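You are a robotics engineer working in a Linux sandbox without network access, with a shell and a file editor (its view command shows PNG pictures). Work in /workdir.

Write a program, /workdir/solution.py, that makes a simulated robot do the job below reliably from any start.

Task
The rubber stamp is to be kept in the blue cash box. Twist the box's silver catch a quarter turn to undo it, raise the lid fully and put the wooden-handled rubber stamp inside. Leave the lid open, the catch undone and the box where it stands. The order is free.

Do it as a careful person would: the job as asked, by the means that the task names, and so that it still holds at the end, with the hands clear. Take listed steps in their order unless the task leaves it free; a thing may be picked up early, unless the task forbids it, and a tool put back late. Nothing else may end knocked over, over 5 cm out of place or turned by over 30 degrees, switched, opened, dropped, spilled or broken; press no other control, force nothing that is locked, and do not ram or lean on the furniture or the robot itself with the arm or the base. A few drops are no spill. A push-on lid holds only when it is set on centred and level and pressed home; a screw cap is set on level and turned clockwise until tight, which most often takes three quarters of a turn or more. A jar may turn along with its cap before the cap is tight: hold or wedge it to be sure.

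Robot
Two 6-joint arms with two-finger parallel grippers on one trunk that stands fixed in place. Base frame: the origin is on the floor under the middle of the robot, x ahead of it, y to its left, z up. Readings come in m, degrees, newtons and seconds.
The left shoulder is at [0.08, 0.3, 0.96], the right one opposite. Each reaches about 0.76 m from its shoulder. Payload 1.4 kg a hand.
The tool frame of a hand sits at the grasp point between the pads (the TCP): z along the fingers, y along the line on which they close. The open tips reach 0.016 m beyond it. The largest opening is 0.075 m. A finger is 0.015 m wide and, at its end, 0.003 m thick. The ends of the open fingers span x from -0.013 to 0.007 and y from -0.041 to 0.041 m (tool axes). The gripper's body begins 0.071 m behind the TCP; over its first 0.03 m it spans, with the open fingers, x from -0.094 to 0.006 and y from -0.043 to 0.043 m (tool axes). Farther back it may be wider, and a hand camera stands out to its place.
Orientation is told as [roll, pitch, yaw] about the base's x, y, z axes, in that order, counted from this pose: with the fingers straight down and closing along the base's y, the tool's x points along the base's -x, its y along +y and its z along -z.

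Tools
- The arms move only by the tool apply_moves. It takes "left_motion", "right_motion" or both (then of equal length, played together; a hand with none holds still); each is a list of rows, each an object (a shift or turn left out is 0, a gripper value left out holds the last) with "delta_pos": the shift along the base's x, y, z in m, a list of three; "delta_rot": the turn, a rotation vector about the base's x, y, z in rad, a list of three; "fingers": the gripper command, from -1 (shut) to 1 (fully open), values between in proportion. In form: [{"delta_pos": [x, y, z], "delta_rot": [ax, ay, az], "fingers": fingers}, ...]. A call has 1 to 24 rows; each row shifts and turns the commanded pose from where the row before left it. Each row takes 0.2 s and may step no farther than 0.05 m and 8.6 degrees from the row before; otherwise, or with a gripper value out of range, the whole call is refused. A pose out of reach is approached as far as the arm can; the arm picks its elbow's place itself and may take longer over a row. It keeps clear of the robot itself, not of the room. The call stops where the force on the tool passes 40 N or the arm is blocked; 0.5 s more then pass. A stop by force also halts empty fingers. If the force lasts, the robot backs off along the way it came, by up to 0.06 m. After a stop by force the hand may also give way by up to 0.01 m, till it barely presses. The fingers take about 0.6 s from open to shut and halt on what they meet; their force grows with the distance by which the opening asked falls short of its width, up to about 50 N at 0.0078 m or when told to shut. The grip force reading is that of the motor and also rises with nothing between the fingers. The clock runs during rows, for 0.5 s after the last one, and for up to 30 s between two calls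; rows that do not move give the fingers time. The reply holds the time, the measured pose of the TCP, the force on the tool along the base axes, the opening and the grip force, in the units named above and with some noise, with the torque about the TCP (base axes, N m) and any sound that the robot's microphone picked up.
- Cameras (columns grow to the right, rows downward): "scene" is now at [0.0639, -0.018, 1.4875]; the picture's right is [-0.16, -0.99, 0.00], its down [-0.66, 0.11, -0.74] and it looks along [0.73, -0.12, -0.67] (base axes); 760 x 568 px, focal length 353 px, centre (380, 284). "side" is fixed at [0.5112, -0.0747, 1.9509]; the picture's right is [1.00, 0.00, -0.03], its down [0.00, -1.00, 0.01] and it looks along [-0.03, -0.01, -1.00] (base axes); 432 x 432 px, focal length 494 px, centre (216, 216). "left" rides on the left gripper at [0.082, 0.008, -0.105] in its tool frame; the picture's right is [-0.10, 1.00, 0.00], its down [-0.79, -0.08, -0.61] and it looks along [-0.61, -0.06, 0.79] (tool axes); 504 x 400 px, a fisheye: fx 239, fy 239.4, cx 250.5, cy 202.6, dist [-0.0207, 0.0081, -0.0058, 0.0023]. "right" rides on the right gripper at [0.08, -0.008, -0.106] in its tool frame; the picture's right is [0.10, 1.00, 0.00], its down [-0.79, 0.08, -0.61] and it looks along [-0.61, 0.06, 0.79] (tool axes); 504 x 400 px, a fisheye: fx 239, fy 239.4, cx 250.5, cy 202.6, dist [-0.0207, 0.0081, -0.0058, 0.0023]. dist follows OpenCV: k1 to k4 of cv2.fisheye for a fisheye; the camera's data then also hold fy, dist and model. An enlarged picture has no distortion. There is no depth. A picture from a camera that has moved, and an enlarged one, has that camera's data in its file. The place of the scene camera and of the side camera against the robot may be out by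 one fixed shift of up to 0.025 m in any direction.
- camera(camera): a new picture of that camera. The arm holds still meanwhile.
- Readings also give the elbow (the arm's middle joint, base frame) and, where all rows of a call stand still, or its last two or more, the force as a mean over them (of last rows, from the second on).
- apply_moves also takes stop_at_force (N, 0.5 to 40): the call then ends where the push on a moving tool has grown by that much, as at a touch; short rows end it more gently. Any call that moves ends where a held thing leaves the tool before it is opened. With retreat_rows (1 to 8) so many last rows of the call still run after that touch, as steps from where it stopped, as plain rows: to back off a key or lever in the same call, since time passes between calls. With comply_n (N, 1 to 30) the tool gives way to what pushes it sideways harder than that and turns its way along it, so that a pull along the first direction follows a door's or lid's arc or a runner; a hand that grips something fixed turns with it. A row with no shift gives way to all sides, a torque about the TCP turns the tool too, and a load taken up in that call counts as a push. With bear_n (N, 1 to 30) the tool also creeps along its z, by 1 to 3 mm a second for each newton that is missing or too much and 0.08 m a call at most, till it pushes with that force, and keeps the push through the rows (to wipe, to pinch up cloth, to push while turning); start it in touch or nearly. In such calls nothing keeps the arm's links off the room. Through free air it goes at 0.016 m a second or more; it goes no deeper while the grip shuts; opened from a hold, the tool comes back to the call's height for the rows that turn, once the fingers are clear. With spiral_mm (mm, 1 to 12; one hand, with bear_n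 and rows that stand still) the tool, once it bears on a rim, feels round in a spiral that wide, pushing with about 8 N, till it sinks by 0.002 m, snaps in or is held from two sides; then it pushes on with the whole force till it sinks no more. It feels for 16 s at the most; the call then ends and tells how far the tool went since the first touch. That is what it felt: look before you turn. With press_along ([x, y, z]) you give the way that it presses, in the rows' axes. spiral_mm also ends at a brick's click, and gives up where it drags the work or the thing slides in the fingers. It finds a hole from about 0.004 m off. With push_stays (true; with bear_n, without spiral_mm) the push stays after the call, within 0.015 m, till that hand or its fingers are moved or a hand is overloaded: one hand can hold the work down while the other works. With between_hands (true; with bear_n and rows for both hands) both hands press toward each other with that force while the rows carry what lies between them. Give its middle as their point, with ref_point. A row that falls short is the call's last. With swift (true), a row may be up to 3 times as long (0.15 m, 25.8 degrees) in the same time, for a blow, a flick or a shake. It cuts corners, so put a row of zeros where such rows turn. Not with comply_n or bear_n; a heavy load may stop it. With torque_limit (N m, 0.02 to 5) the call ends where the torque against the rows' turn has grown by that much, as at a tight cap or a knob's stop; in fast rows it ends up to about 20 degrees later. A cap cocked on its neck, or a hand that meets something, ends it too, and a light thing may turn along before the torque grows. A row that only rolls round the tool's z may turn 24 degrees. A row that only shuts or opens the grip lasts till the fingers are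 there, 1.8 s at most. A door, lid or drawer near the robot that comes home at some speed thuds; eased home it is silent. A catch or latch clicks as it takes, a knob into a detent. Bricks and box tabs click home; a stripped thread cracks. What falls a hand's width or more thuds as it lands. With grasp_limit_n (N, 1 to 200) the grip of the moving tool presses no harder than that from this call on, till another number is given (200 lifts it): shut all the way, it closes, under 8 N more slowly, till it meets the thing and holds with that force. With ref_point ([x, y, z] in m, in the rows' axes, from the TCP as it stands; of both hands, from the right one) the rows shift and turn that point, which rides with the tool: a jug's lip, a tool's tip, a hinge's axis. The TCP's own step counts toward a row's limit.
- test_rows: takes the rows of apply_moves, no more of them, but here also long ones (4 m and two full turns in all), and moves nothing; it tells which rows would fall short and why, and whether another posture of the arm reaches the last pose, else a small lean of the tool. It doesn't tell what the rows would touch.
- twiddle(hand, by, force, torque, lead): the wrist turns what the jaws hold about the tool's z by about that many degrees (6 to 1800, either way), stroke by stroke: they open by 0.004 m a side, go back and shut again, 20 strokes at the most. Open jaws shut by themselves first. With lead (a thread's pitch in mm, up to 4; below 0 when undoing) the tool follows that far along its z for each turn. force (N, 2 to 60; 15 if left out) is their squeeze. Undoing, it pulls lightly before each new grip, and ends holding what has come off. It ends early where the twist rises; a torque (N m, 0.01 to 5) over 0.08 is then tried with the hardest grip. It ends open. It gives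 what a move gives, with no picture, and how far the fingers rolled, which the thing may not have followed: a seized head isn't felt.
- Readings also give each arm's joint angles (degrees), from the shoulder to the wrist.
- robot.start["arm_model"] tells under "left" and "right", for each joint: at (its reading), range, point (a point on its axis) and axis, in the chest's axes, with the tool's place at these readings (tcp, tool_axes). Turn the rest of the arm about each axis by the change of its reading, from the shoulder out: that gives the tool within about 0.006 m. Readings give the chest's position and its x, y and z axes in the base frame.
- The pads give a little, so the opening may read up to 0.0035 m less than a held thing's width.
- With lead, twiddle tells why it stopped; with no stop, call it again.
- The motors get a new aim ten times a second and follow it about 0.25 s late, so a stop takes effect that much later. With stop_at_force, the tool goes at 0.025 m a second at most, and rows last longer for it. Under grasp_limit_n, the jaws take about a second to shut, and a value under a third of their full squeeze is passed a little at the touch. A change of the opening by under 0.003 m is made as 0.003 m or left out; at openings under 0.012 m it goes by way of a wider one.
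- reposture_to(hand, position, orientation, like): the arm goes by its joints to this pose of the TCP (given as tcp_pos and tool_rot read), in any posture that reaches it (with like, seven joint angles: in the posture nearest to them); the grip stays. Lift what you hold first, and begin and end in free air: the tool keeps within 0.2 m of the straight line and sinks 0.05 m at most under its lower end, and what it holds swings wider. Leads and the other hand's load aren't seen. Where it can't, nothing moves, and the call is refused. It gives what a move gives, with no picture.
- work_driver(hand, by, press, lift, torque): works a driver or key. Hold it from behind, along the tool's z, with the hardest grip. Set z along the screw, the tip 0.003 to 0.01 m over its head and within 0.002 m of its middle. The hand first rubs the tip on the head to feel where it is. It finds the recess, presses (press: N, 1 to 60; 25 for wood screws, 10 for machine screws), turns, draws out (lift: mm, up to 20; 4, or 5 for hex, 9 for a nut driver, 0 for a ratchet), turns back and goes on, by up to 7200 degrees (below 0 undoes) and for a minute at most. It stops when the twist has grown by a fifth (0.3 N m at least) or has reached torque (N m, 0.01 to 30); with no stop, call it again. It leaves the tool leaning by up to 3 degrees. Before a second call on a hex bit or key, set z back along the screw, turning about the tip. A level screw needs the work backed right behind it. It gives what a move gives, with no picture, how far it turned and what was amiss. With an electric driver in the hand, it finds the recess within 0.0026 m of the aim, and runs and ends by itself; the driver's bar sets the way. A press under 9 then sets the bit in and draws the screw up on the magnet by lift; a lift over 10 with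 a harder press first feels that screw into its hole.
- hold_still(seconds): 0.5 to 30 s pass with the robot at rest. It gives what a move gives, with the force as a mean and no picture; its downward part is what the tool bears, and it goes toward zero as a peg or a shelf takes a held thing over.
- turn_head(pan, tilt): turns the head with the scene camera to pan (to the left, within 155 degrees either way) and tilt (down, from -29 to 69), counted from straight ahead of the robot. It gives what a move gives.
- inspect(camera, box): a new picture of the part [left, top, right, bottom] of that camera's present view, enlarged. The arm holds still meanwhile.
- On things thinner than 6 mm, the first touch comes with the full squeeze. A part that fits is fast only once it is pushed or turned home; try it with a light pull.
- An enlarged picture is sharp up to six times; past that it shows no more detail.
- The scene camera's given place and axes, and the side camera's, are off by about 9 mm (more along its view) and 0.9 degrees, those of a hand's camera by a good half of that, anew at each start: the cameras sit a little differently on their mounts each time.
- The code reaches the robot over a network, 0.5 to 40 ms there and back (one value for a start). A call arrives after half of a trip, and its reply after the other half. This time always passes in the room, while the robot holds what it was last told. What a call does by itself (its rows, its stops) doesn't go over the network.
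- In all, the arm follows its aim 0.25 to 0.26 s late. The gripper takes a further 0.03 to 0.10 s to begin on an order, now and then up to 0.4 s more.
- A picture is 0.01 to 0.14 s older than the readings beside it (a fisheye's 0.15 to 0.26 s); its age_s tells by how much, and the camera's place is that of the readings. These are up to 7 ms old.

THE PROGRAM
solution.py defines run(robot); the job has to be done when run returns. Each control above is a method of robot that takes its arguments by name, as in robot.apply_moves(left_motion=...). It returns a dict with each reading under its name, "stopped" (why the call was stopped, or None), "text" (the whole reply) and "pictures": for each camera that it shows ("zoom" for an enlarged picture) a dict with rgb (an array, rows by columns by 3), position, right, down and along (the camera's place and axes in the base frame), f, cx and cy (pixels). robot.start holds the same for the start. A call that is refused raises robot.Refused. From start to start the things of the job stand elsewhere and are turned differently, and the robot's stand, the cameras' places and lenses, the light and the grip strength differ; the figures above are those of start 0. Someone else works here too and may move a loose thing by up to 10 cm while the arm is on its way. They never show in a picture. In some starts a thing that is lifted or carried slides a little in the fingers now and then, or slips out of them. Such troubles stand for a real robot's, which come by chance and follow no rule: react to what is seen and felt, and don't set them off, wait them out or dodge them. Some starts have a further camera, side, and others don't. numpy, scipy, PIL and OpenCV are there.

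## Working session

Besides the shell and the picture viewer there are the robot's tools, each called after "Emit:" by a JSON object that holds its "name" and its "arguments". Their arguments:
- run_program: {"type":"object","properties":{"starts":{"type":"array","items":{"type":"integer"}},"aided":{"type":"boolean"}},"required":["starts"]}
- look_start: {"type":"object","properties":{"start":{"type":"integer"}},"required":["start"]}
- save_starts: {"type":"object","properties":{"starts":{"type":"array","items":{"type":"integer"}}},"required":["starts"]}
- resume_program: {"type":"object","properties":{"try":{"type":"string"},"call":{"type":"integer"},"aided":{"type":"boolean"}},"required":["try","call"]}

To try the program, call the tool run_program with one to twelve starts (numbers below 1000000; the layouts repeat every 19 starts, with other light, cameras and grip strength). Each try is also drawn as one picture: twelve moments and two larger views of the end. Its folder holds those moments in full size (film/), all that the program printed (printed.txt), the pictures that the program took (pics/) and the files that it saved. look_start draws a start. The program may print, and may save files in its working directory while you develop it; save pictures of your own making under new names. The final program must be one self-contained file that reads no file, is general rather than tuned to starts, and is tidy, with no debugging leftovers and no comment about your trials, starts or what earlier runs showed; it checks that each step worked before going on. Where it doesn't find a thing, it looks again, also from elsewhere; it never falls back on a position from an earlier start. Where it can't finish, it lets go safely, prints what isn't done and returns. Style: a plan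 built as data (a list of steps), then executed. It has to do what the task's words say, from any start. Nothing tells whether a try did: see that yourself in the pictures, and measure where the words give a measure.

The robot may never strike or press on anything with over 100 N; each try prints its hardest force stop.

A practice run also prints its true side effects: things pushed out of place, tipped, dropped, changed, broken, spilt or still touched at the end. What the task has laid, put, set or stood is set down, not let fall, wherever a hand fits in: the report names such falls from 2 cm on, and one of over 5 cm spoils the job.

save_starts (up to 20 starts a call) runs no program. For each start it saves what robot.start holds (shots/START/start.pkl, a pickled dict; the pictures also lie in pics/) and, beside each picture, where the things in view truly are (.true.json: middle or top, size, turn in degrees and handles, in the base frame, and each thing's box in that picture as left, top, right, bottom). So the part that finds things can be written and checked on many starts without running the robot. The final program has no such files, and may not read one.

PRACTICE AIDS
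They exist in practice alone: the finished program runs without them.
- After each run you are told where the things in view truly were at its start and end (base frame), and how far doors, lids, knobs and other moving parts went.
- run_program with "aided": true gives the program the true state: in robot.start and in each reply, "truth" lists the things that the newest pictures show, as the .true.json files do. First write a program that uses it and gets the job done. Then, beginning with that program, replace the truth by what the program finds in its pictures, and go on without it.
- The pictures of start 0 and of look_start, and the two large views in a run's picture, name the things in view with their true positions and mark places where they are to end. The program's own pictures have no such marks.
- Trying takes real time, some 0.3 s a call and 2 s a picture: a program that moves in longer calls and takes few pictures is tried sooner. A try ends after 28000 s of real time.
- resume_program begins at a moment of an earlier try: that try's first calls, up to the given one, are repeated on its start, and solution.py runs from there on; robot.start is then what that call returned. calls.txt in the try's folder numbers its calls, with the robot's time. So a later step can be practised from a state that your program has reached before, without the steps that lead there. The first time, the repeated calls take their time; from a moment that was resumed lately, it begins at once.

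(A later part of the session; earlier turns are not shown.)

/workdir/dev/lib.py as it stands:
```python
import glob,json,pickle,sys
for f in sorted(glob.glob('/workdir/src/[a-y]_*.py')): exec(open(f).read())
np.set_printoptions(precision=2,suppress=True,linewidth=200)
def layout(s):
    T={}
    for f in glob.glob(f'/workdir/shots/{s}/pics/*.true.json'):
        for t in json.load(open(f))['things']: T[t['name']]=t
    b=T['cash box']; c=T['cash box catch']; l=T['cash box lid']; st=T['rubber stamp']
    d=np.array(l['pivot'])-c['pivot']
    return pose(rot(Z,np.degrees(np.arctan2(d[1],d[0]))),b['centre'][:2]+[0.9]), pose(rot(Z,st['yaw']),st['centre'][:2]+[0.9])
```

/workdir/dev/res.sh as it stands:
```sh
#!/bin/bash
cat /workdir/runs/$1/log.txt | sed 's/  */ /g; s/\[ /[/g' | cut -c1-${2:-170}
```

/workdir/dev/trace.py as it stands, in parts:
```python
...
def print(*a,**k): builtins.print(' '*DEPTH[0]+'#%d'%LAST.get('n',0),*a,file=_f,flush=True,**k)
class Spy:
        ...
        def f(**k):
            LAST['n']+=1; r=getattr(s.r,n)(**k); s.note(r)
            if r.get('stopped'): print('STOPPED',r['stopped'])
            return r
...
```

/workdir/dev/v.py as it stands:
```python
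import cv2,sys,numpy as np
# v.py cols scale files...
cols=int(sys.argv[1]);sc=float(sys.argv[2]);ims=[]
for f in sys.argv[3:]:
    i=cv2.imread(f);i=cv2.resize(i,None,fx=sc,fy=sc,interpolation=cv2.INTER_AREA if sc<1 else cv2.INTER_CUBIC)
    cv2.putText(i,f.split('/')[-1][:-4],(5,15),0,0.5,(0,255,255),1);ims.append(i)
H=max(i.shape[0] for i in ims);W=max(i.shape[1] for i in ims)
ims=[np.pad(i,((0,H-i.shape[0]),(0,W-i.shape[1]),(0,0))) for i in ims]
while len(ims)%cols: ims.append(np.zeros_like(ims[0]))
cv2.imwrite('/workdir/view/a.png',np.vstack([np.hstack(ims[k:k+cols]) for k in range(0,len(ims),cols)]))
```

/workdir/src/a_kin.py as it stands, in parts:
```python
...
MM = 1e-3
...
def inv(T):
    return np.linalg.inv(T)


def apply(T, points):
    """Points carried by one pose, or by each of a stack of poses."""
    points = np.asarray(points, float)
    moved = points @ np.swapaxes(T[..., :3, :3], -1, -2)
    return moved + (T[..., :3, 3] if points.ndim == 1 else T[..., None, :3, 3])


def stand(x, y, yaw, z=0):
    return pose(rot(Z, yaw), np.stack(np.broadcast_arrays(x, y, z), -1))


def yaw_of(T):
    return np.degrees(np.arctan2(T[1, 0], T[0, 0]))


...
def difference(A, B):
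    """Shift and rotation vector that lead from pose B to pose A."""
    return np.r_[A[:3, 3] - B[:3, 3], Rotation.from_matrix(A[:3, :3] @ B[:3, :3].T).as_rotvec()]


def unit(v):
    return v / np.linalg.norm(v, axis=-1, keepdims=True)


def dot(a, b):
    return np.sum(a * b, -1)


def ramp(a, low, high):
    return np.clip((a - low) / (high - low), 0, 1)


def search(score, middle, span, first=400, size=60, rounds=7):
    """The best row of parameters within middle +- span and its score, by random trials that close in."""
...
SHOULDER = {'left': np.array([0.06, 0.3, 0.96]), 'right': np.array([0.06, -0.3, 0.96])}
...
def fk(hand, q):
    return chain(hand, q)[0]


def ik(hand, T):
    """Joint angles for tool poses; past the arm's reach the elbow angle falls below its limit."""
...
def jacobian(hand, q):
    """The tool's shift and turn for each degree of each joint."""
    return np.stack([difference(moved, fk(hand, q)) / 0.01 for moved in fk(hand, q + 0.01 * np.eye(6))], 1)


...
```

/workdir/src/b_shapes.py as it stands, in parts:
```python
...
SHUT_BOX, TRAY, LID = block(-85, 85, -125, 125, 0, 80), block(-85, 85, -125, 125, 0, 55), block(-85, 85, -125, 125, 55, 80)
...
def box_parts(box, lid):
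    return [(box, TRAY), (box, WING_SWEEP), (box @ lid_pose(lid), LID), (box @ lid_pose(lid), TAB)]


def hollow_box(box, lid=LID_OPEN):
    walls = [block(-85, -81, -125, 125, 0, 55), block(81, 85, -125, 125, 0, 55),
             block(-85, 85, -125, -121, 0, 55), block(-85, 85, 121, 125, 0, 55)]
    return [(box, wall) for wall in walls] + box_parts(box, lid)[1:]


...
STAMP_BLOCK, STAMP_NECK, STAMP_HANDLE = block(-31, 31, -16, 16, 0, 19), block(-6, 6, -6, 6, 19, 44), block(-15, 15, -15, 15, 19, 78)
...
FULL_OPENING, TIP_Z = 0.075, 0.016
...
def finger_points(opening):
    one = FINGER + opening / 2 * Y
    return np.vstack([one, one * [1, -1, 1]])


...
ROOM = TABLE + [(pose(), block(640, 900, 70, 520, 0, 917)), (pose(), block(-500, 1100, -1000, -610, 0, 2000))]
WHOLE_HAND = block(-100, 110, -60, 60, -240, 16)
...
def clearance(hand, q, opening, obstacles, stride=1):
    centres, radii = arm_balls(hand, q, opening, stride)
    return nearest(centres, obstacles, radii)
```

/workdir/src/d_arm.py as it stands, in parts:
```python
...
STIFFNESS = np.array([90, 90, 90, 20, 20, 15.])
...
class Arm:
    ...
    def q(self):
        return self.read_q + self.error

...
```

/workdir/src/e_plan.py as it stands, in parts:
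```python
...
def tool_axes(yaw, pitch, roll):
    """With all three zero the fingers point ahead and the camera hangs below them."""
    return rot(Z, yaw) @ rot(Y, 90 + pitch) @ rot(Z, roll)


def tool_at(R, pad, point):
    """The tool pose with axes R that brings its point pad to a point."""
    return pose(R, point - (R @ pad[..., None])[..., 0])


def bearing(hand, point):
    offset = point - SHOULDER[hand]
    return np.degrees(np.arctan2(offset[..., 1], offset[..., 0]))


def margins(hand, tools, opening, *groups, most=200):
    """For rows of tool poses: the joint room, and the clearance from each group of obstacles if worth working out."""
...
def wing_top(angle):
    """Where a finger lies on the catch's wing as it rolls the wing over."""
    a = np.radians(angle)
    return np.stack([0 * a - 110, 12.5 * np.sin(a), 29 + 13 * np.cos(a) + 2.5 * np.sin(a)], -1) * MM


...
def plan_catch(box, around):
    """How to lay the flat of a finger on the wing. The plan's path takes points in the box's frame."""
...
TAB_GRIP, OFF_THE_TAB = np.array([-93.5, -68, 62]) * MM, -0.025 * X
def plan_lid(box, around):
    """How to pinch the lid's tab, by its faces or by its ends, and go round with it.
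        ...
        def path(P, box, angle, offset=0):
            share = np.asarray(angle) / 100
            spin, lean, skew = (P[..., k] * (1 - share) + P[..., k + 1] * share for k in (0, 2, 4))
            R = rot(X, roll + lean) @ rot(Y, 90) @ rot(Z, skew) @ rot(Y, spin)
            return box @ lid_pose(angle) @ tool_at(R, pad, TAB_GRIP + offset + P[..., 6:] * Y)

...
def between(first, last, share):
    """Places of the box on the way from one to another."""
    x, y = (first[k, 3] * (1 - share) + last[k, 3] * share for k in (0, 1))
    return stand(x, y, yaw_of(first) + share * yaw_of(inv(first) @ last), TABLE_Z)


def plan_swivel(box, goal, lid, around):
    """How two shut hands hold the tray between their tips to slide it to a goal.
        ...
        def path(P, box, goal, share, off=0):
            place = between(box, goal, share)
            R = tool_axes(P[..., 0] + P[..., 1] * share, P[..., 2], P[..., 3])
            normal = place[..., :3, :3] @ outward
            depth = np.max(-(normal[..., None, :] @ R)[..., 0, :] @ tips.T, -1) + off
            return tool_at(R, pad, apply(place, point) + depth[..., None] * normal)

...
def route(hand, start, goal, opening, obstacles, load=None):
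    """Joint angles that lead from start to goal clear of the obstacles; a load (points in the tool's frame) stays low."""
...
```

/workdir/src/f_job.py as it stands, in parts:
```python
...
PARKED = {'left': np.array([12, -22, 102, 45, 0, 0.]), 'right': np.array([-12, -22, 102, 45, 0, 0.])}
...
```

```bash
cd /workdir/dev; cat > q1.py <<'E'
from lib import *
for s in (3,5,6,7,1):
    B,st=layout(s); p=plan_catch(B,ROOM); T=p.path(B,wing_top(0)); q=ik(p.hand,T); J=jacobian(p.hand,q)
    flat=T[:3,:3]@unit(np.array([0,np.sign(p.pad[1]),0.13]))@B[:3,:3]
    out=[]
    for F in (-10*Z,B[:3,:3]@(4*Y-9*Z)):
        w=np.r_[F,np.cross(T[:3,:3]@p.pad,F)]; dq=np.degrees(np.degrees(w@J)/STIFFNESS); d=difference(fk(p.hand,q+dq),T)
        out+=[d[:3]@B[:3,:3]*1e3,round(np.degrees(np.linalg.norm(d[3:])),1)]
    print(s,p.hand,p.opening,'%.1f'%p.score,'flat',flat,'z',T[:3,2]@B[:3,:3],*out)
E
OMP_NUM_THREADS=1 timeout 300 python3 q1.py
```

```text
3 left 0 9.5 flat [-0.1  -0.11 -0.99] z [ 0.97 -0.03 -0.23] [-26.7  -6.7 -82.4] 13.8 [-27.47  13.86 -72.53] 12.5
5 left 0 9.5 flat [ 0.   -0.09 -1.  ] z [ 0.99 -0.01 -0.13] [ -8.7    8.63 -43.61] 8.1 [ -6.08  22.63 -40.91] 8.5
6 left 0 9.5 flat [-0.09 -0.   -1.  ] z [ 0.98 -0.   -0.22] [ -8.19   8.08 -40.79] 7.5 [ -5.49  21.47 -38.23] 7.9
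7 right 0 9.5 flat [-0.1  -0.08 -0.99] z [ 0.97 -0.02 -0.23] [-25.82  -1.88 -69.87] 12.7 [-25.29  14.7  -62.2 ] 11.8
1 left 0.075 5.7 flat [ 0.07 -0.15 -0.99] z [ 0.13  0.95 -0.27] [  3.8  -10.92 -81.07] 10.6 [  7.18  -4.26 -68.32] 8.3
```

```bash
cd /workdir/runs; for r in 009_start6 010_start6 011_start6 012_start6; do echo "== $r"; sed 's/  */ /g' $r/printed.txt | cut -c1-140 | tail -14; done; tail -22 012_start6/solution.py | cut -c1-170
```

```text
== 009_start6
== 010_start6
 File "solution.py", line 454, in run
 print('cal',a.calibrate(),inv(a.eye)[:3,3]*1e3); a.grip(0)
 ~~~~~~~~~~~^^
 File "solution.py", line 406, in calibrate
 view = self.view(TIP_ZOOM)
 File "solution.py", line 398, in view
 self.take(self.robot.inspect(camera=self.hand, box=zoom))
 ~~~~~~~~~^^^^^^^^^^^^^^^^^^^^^^^^^^^^^^^^^^^^^^^^^^^^^^^^
 File "solution.py", line 337, in take
 R = Rotation.from_euler('xyz', reply[self.hand + '_tool_rot'], degrees=True).as_matrix() @ rot(Y, 180)
 ~~~~~^^^^^^^^^^^^^^^^^^^^^^^^^
KeyError: 'left_tool_rot'
== 011_start6
[-90.9 -68.0 62.2] [-93.6 -67.5 48.1] lag [ 0.2 -1.5 -0.7 -1.5 0.6 -0.2] room 27 [3.1, -1.1, -6.4] [9.1, -0.0, [0.593, 0.109]] []
[-90.5 -68.0 68.4] [-93.9 -65.9 49.4] lag [ 0.2 -1.7 -0.9 -2.1 0.4 -0.2] room 27 [-0.7, -1.3, -3.2] [9.1, 0.4, [0.593, 0.109]] []
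[-89.9 -68.0 74.6] [-95.1 -64.9 51.1] lag [ 0.0 -1.6 -1.1 -3.2 0.6 -0.2] room 27 [-0.7, -0.6, -9.0] [9.1, 0.5, [0.593, 0.109]] []
[-89.1 -68.0 80.8] [-95.7 -65.0 51.1] lag [ 0.1 -2.0 -1.3 -3.5 0.6 -0.2] room 27 [-2.3, 0.5, -6.2] [9.1, 0.5, [0.593, 0.109]] []
[-87.5 -68.0 89.9] [-97.6 -64.7 53.8] lag [ 0.3 -2.0 -1.8 -4.5 0.5 -0.2] room 27 [-1.1, -0.4, -6.7] [9.2, 0.5, [0.593, 0.109]] []
[-85.5 -68.0 99.0] [-97.8 -64.9 54.6] lag [ 0.5 -2.4 -1.9 -5.3 0.9 -0.3] room 28 [-1.4, -0.7, -7.7] [9.2, 0.5, [0.593, 0.109]] []
[-82.9 -68.0 108.0] [-97.9 -64.8 57.3] lag [ 0.6 -2.4 -2.2 -6.2 1.1 -0.8] room 28 [-1.6, -0.3, -9.5] [9.3, 0.5, [0.594, 0.108]] []
[-79.9 -68.0 116.8] [-97.2 -65.5 58.1] lag [ 0.8 -2.9 -2.5 -6.5 1.0 -0.9] room 28 [-2.4, -1.5, -8.6] [9.3, 0.5, [0.595, 0.108]] []
[-73.9 -68.0 131.1] [-90.0 -66.6 73.7] lag [ 0.9 -2.8 -2.4 -6.5 0.7 -0.8] room 28 [-1.1, -2.7, -8.9] [9.3, 0.5, [0.599, 0.107]] []
[-66.7 -68.0 144.9] [-68.3 -67.2 124.3] lag [ 0.2 -1.9 -0.4 -3.2 0.6 -0.8] room 28 [1.9, -0.7, -3.9] [9.5, -0.0, [0.61, 0.105]] []
[-69.7 -68.0 139.4] [-66.8 -66.3 143.7] lag [-0.1 -0.7 0.6 -0.1 0.2 -0.2] room 28 [4.0, -1.2, -1.0] [9.5, -0.0, [0.61, 0.105]] []
[-73.9 -68.0 131.1] [-72.2 -67.1 134.8] lag [ 0.0 0.4 0.4 -0.2 -0.4 -0.0] room 27 [0.3, 0.7, -0.5] [9.5, -0.0, [0.61, 0.105]] []
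[-77.7 -68.0 122.6] [-76.3 -66.8 124.6] lag [-0.1 0.4 0.4 -0.4 -0.2 -0.1] room 28 [-0.3, -0.2, 2.8] [9.5, -0.0, [0.61, 0.105]] []
hold [-76.4 -66.8 124.4] lag [-0.1 0.4 0.3 -0.4 -0.2 -0.1] room 28 [0.0, 1.1, 1.6] [9.5, -0.0, [0.61, 0.105]] []
== 012_start6
[-104.0 0.5 41.1] [-103.6 -3.6 42.0] lag [ 0.6 -0.9 0.5 1.1 0.3 0.4] [4.8, -4.9, -0.3] [0.4, -0.0, [0.591, 0.09]] 
[-104.0 4.1 42.1] [-103.7 -1.7 43.2] lag [ 0.6 -0.7 0.3 1.7 1.1 0.5] [5.9, -8.7, 1.3] [8.1, -0.0, [0.591, 0.09]] 
[-104.0 6.1 40.9] [-104.3 -1.1 42.4] lag [ 0.9 -0.5 0.1 2.6 1.6 0.8] [-0.7, -1.2, -2.3] [9.7, -0.0, [0.591, 0.09]] 
[-104.0 7.7 39.2] [-104.2 -0.7 41.7] lag [ 1.2 0.2 0.6 2.6 2.2 1.0] [-3.4, -2.7, -0.1] [10.6, -0.0, [0.591, 0.09]] 
[-104.0 9.0 37.2] [-104.2 -0.1 41.7] lag [ 1.6 -0.4 1.1 1.6 3.0 1.0] [2.8, -7.5, 1.0] [11.9, -0.0, [0.591, 0.09]] 
[-104.0 10.1 35.8] [-104.2 1.9 38.8] lag [ 1.9 0.5 0.9 2.9 2.9 0.9] [1.7, -7.7, 3.2] [19.6, -0.0, [0.591, 0.091]] 
[-104.0 11.0 34.3] [-103.1 4.8 35.9] lag [ 1.8 1.1 0.7 3.3 3.1 1.0] [-6.9, 0.2, -0.8] [23.4, -0.0, [0.593, 0.093]] 
[-104.0 11.6 32.6] [-102.5 5.6 35.7] lag [ 1.8 1.1 1.0 2.8 2.9 1.4] [-2.3, -2.3, 1.5] [23.5, -0.0, [0.593, 0.094]] 
[-104.0 10.1 32.8] [-102.7 4.6 36.3] lag [ 0.4 1.1 0.3 2.5 2.4 0.7] [-5.4, 4.9, -0.7] [23.6, -0.0, [0.593, 0.094]] 
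[-104.0 10.1 29.8] [-99.7 4.9 33.2] lag [ 1.9 1.2 1.1 1.8 2.2 0.3] [-1.4, -5.2, 4.4] [23.3, -0.0, [0.593, 0.094]] 
[-104.0 10.1 26.8] [-99.5 4.2 31.4] lag [ 1.2 1.4 1.2 3.6 2.3 0.8] [-2.5, -0.5, 2.6] [22.5, -0.0, [0.593, 0.094]] 
[-110.0 10.0 55.0] [-109.5 8.1 53.9] lag [-0.1 -0.9 -0.2 0.3 0.4 0.0] [1.9, -0.9, -1.0] [24.1, -0.0, [0.593, 0.095]] 
[-130.0 0.0 80.0] [-131.5 1.4 78.4] lag [-0.1 -0.5 -0.9 0.5 0.4 -0.2] [-0.5, 1.0, -3.8] [24.1, -0.0, [0.593, 0.095]] 
look 0.96 sd [ 1.4 0.5 0.5] res [ 0.2 0.3 -0.5] err [ 0.9 -0.6 1.3 0.2 -1.7 -5.9] tip in box [-133.7 -6.3 78.1]
    def at(p): return pose(R,np.array(p)*MM-R[:,2]*TIP_Z)
    def go(p,**k): goT(at(p),**k)
    path=wing_path(R[None],0,-0.104,np.arange(0,111,10))[0]
    a.move(ik('left',B@at([-140,-18,110]))); B=look(a,B0)
    a.move(ik('left',B@pose(p=[-0.003,-0.015,0.015])@path[0]),pace=2); log('m')
    goT(pose(p=[0,-0.010,0])@path[0],tries=3); B=look(a,B0)
    goT(pose(p=[0,-0.006,0])@path[0],tries=3); goT(pose(p=[0,-0.003,0])@path[0],tries=2); a.view(TIP_ZOOM)
    for i,T in enumerate(path):
        goT(T)
        if i==5:a.view(TIP_ZOOM)
    for k in (3,6,9): goT(pose(p=[0,0,-k*MM])@path[9])
    a.view(TIP_ZOOM); a.lag=np.array([-FRICTION_LAG,FRICTION_LAG])
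    go([-110,10,55]);go([-130,0,80]); B=look(a,boxpose(a.reply)); a.view(TIP_ZOOM)
    if state(a.reply)[0]<30: return
    R=frame([0.85,-0.45,-0.25],[-0.4,-1,0])
    a.move(ik('left',B@at([-125,-68,52]))); log('pre'); B=look(a,boxpose(a.reply))
    go([-110,-68,50],tries=2); go([-92,-68,50],tries=2); a.view()
    p0=np.array([-92,-68,55])*MM
    for t in (0,2,4,6,8,11,14,17,20,25,30,28,26,24,30,40,50,60,57,54,60,65,70,75,80,85,90,95,100,105):
        go(apply(lid_pose(t),p0)/MM,gain=0.3)
    a.take(robot.hold_still(seconds=2)); log('hold')
    a.move(READY); robot.camera(camera='scene'); a.view()
```

```bash
cd /workdir; ./dev/res.sh 017_start21 135 | sed -n '/^ #50 nearest_place 50/,/#108 swivel/p' | head -24;  ./dev/res.sh 017_start21 135 | grep -v "see_box . True\|Trouble" | tail -22; cd runs/017_start21; ls pics | grep png | sed -n 20,34p | tr '\n' ' '
```

```text
 #50 nearest_place 50 14s
 #55 see_box l True 0.98 tip [67.8 -201.2 150.1] moved [-3.5 -4.5 -5.0]
 #57 see_box l True 1.00 tip [65.1 -160.8 44.9] moved [-0.7 0.7 2.2]
 #61 see_box r True 0.98 tip [163.3 124.6 173.9] moved [-6.0 -3.2 -2.0]
 #63 see_box r True 0.98 tip [64.1 159.2 44.7] moved [0.1 -0.7 5.2]
 #79 spot_box True [590.9 34.0] -155.4 lid 0 
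 #79 swivel T[c0 l-0 box [0.585, 0.035] -155 st [0.73, -0.303, 0.939] t0] 117s
 #83 see_box l True 0.97 tip [147.3 -83.3 103.9] moved [1.7 -2.3 -6.2]
 #85 see_box l True 0.98 tip [59.8 -159.9 44.8] moved [-0.2 -0.4 3.1]
 #90 see_box r True 0.95 tip [164.8 103.7 188.4] moved [-1.8 -0.9 10.0]
 #92 see_box r False 0.47 tip [66.0 160.4 39.0] moved [0.0 0.0 0.0]
 #108 spot_box True [589.0 33.9] -154.7 lid 0 
 #108 swivel T[c0 l-0 box [0.584, 0.035] -155 st [0.73, -0.303, 0.939] t0] 116s
 #782 nearest_place 50 14s
 #792 see_box r False 0.63 tip [144.3 88.7 104.1] moved [0.0 0.0 0.0]
 #792 swivel ! the box is not where it was seen
#792 undo_catch ! the box is not where it was seen
#798 spot_box True [576.7 33.9] -156.3 lid 0 
 #798 nearest_place 50 15s
 #808 see_box r False 0.64 tip [141.5 84.9 103.6] moved [0.0 0.0 0.0]
 #808 swivel ! the box is not where it was seen
#808 undo_catch ! the box is not where it was seen
#814 spot_box True [576.7 33.9] -156.3 lid 0 
 #832 creep off [2.1 0.6 2.4] q3 51
 #844 spot_box True [566.8 37.4] -162.3 lid 0 
#844 swivel T[c0 l-0 box [0.563, 0.041] -162 st [0.73, -0.303, 0.939] t0] 99s
 #873 spot_box True [564.0 37.4] -163.8 lid 0 
#873 swivel T[c0 l-0 box [0.561, 0.042] -163 st [0.73, -0.303, 0.939] t0] 79s
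 #900 spot_box True [563.7 37.4] -163.9 lid 0 
#900 swivel T[c0 l-0 box [0.56, 0.042] -164 st [0.73, -0.303, 0.939] t0] 73s
 #929 spot_box True [563.4 37.0] -164.0 lid 0 
#929 swivel T[c0 l-0 box [0.56, 0.042] -164 st [0.73, -0.303, 0.939] t0] 102s
#930 spot_box True [563.4 37.0] -164.0 lid 0 
#930 Not done: undo the catch; raise the lid; leave the box where it stood; put the stamp inside
#930 END T[c0 l-0 box [0.56, 0.042] -164 st [0.73, -0.303, 0.939] t0]
070_left.png 072_left.png 077_right.png 080_right.png 099_zoom.png 104_left.png 107_left.png 113_right.png 115_right.png 134_zoom.png 139_left.png 141_left.png 147_right.png 149_right.png 168_zoom.png 
```

```bash
cd /workdir/dev; cat > q2.py <<'E'
from lib import *
import time
B,st=layout(2); G=B@stand(0,0,50)
for B0 in (B,stand(0.585,0.035,-155,0.9)):
    t=time.time(); sc,plans=plan_swivel(B0,G,0,ROOM); print(sc,time.time()-t)
    for p in plans:
        for sh in (0,0.5,1):
            T=p.path(B0,G,sh); pl=between(B0,G,sh); q=ik(p.hand,T)
            print(p.hand,'%.1f'%p.score,sh,'tip',apply(inv(pl)@T,TIP_Z*Z)*1e3,'z',T[:3,2]@pl[:3,:3],'q',q.round())
E
OMP_NUM_THREADS=1 timeout 300 python3 q2.py
```

```text
5.892001076226168 3.437718629837036
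left 9.0 0 tip [  65.67 -130.14   33.77] z [-0.31  0.72 -0.61] q [  1.  34.  76.  50. -49.  64.]
left 9.0 0.5 tip [  66.18 -129.52   33.77] z [-0.06  0.79 -0.61] q [ -5.  17. 102.  29. -44.  49.]
left 9.0 1 tip [  66.7  -129.92   33.77] z [ 0.2   0.76 -0.61] q [-15.   9. 115.  14. -34.  32.]
right 6.7 0 tip [ 65.2  128.96  34.43] z [-0.55 -0.78 -0.28] q [ 13.  24. 123. -37.  35.  56.]
right 6.7 0.5 tip [ 64.83 130.23  34.43] z [-0.74 -0.61 -0.28] q [  6.  38.  98. -20.  50.  47.]
right 6.7 1 tip [ 64.56 131.14  34.43] z [-0.87 -0.4  -0.28] q [ 5. 59. 56.  9. 59. 38.]
6.224390057896013 3.3788352012634277
left 9.0 0 tip [  65.22 -130.     33.85] z [-0.54  0.61 -0.57] q [-23.   3. 126.  -4.  -1.   0.]
left 9.0 0.5 tip [  65.32 -130.01   33.85] z [-0.49  0.66 -0.57] q [-27.   2. 127.  -4.   6.  -5.]
left 9.0 1 tip [  65.44 -129.99   33.85] z [-0.43  0.7  -0.57] q [-31.   2. 127.  -2.  14. -10.]
right 7.0 0 tip [ 64.82 130.24  34.5 ] z [-0.74 -0.62 -0.25] q [  2.  44.  89. -13.  60.  46.]
right 7.0 0.5 tip [ 64.68 130.67  34.5 ] z [-0.81 -0.53 -0.25] q [ 3. 51. 74. -4. 61. 45.]
right 7.0 1 tip [ 64.57 131.03  34.5 ] z [-0.86 -0.44 -0.25] q [ 5. 62. 54.  7. 63. 43.]
```

```bash
cd /workdir/dev; cat > q3.py <<'E'
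from lib import *
import time
def contact(hand,box,goal,point,outward,around=ROOM,lid=0):
    shares, offs = np.array([0, 0, 0.5, 1, 1]), np.array([30, 10, 10, 10, 30]) * MM
    tips, pad = finger_points(0), 0.014 * Z
    tips = tips[tips[:, 2] > 0.011] - pad
    def path(P, box, goal, share, off=0):
        place = between(box, goal, share)
        R = tool_axes(P[..., 0] + P[..., 1] * share, P[..., 2], P[..., 3])
        normal = place[..., :3, :3] @ outward
        depth = np.max(-(normal[..., None, :] @ R)[..., 0, :] @ tips.T, -1) + off
        return tool_at(R, pad, apply(place, point) + depth[..., None] * normal)
    def score(P):
        tools = path(P[:, None], box, goal, shares, offs)
        room, gap, face = margins(hand, tools, 0, around, box_parts(between(box, goal, shares), lid), most=90)
        glancing = dot(tools[..., :3, 2], between(box, goal, shares)[:, :3, :3] @ outward).max(1)
        margin = np.minimum(np.minimum(room / 2, gap - 3), 3 * face - 20).min(1)
        return np.minimum(margin, 9) - 6 * ramp(glancing, -0.6, 0) - np.abs(P[:, 3]) / 200
    turn = yaw_of(inv(box) @ goal)
    P, best = search(score, [bearing(hand, apply(box, point)), turn / 2, 35, 0], [80, abs(turn) / 2, 30, 105], 600, 40, 5)
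    return best
for s,segs in ((2,((0,25),(25,50))),(18,((0,25),(25,50))),(9,((0,25),)),(4,((0,20),)),(8,((0,20),(20,40)))):
    B,st=layout(s)
    for a,b in segs:
        B0,G=B@stand(0,0,a),B@stand(0,0,b)
        for hand in SHOULDER:
            row=[]
            for axis,sign in ((1,-1),(1,1),(0,-1),(0,1)):
                o=np.eye(3)[axis]*sign
                row.append(('xy'[axis]+'-+'[sign>0])+' '+' '.join('%3.0f'%max(-9,contact(hand,B0,G,f*TRAY[1]*np.eye(3)[1-axis]+0.035*Z+o*TRAY[1],o)) for f in (-.8,-.4,0,.4,.8)))
            print(s,a,b,hand[0],' | '.join(row),flush=True)
E
OMP_NUM_THREADS=1 timeout 500 python3 q3.py
```

```text
2 0 25 l y-   9   9   9   9   9 | y+  -9  -9  -9  -9  -6 | x-  -9  -9  -9  -9  -9 | x+   9   9   9   9   9
2 0 25 r y-  -9  -9  -9  -9  -9 | y+   9   9   9   9   9 | x-  -9  -9  -9  -9  -9 | x+   9   9   9   9   9
2 25 50 l y-   9   9   9   9   9 | y+  -9  -9  -9  -9  -9 | x-  -9  -9  -9  -9  -9 | x+   9   9   9   9   9
2 25 50 r y-  -9  -9   3   5   7 | y+  -9  -9   5   6   7 | x-  -9  -9  -9  -9  -9 | x+   9   9   9   9   9
18 0 25 l y-   9   9   9   9   9 | y+  -9  -9  -9  -9  -9 | x-  -9  -9  -9  -9  -9 | x+   9   9   9   9   9
18 0 25 r y-  -9  -9   5   6   4 | y+  -4   7   9   9   9 | x-  -9  -9  -9  -9  -9 | x+   9   9   9   9   9
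18 25 50 l y-   9   9   9   9   9 | y+  -9  -9  -9  -9  -9 | x-  -5  -9  -9  -9  -9 | x+   9   9   6  -5  -9
18 25 50 r y-   7   7   9   9   9 | y+  -9  -9   4   5   5 | x-  -9  -9  -9  -9  -9 | x+   9   9   9   9   9
9 0 25 l y-   9   9   9   9   9 | y+  -9  -9  -9  -9  -9 | x-  -6  -9  -9  -9  -9 | x+   9   9   9   7   2
9 0 25 r y-   4   5   8   9   9 | y+  -9  -9   5   6   6 | x-  -9  -9  -9  -9  -9 | x+   9   9   9   9   9
4 0 20 l y-   9   9   9   9   9 | y+  -9  -9  -9  -9  -9 | x-   3  -9  -9  -9  -9 | x+   9   9   4  -9  -9
4 0 20 r y-  -9  -6   7   9   9 | y+  -9  -9  -9  -9  -9 | x-  -9  -9  -9  -9  -9 | x+   9   9   9   9   9
8 0 20 l y-   9   9   9   9   9 | y+  -9  -9  -9  -9  -9 | x-   9   9  -9   9   9 | x+  -9  -9  -9  -9  -9
8 0 20 r y-   9   9   9   9   9 | y+  -9  -9  -9  -9  -9 | x-   7   5  -9  -9  -9 | x+   9   9   9   8   4
8 20 40 l y-   9   9   9   9   9 | y+  -6  -9  -9  -9  -9 | x-   9   9  -9   9   9 | x+  -9  -9  -9  -9  -9
8 20 40 r y-   9   9   9   9   9 | y+  -9  -9  -9  -9  -9 | x-   9   9  -9   3  -3 | x+   8   8   4  -9  -9
```

```bash
cd /workdir/dev; cat > q4.py <<'E'
from lib import *
import time
B,st=layout(7); B=stand(.620,-.033,21.4,.9); around=ROOM+[(st,STAMP_BLOCK),(st,STAMP_HANDLE)]
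p=plan_lid(B,around); print(p.hand,p.score,p.opening)
T=p.path(B,100,1.4*OFF_THE_TAB); q=ik(p.hand,T); print(q,T[:3,3],T[:3,2],T[:3,0])
obs=around+[(fk('left',PARKED['left']),WHOLE_HAND)]+hollow_box(B,105)
print([int(clearance(p.hand,q,p.opening,[o])) for o in obs])
for s in np.linspace(0,1,11): print(int(clearance(p.hand,q+s*(PARKED[p.hand]-q),p.opening,obs)),end=' ')
t=time.time()
try: r=route(p.hand,q,PARKED[p.hand],p.opening,obs); print(clearance(p.hand,r,p.opening,obs).round())
except Trouble as e: print(e)
print(time.time()-t)
E
OMP_NUM_THREADS=1 timeout 500 python3 q4.py
```

```text
right 2.9213733649636047 0.075
[15.83 64.86 -1.99  6.04 15.33  3.17] [ 0.76 -0.05  1.16] [0.85 0.52 0.09] [ 0.06  0.07 -1.  ]
[134, 157, 282, 320, 252, 210, 409, 198, 201, 188, 267, 215, 119, 122]
119 146 169 185 208 240 248 229 209 193 182 there is no free way for the right arm
1.0829136371612549
```

```bash
cd /workdir/runs/017_start22; python3 - <<'E'
import re,os
calls=[l.split() for l in open('calls.txt')]
pics=sorted(f for f in os.listdir('pics') if f.endswith('png') and not f.startswith('000'))
pc=[c[0] for c in calls if c[-1] in('camera','inspect')]
print(len(pics),len(pc)); print([(a,b[:-4]) for a,b in zip(pc,pics) if 185<int(a)<240 or 250<int(a)<283])
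E
sed -n 193,198p calls.txt;  sed -n 235,240p calls.txt
```

```text
62 62
[('186', '222_right'), ('189', '225_right'), ('193', '229_right'), ('203', '240_zoom'), ('207', '244_right'), ('210', '248_right'), ('212', '250_right'), ('224', '263_zoom'), ('228', '267_right'), ('231', '270_right'), ('235', '274_right'), ('252', '293_right'), ('256', '297_right'), ('259', '301_right'), ('267', '309_right'), ('270', '312_right'), ('273', '315_right'), ('281', '324_right')]
193 422.2 s camera
194 423.2 s apply_moves
195 424.0 s apply_moves
196 425.9 s apply_moves
197 426.9 s apply_moves
198 428.6 s apply_moves
235 512.8 s camera
236 513.9 s apply_moves
237 514.6 s apply_moves
238 515.5 s apply_moves
239 517.5 s apply_moves
240 522.6 s apply_moves
```

```bash
cd /workdir/runs/017_start22/pics; python3 /workdir/dev/v.py 3 1 229_right.png 274_right.png 301_right.png 309_right.png 312_right.png 315_right.png
```

```text
(no output)
```

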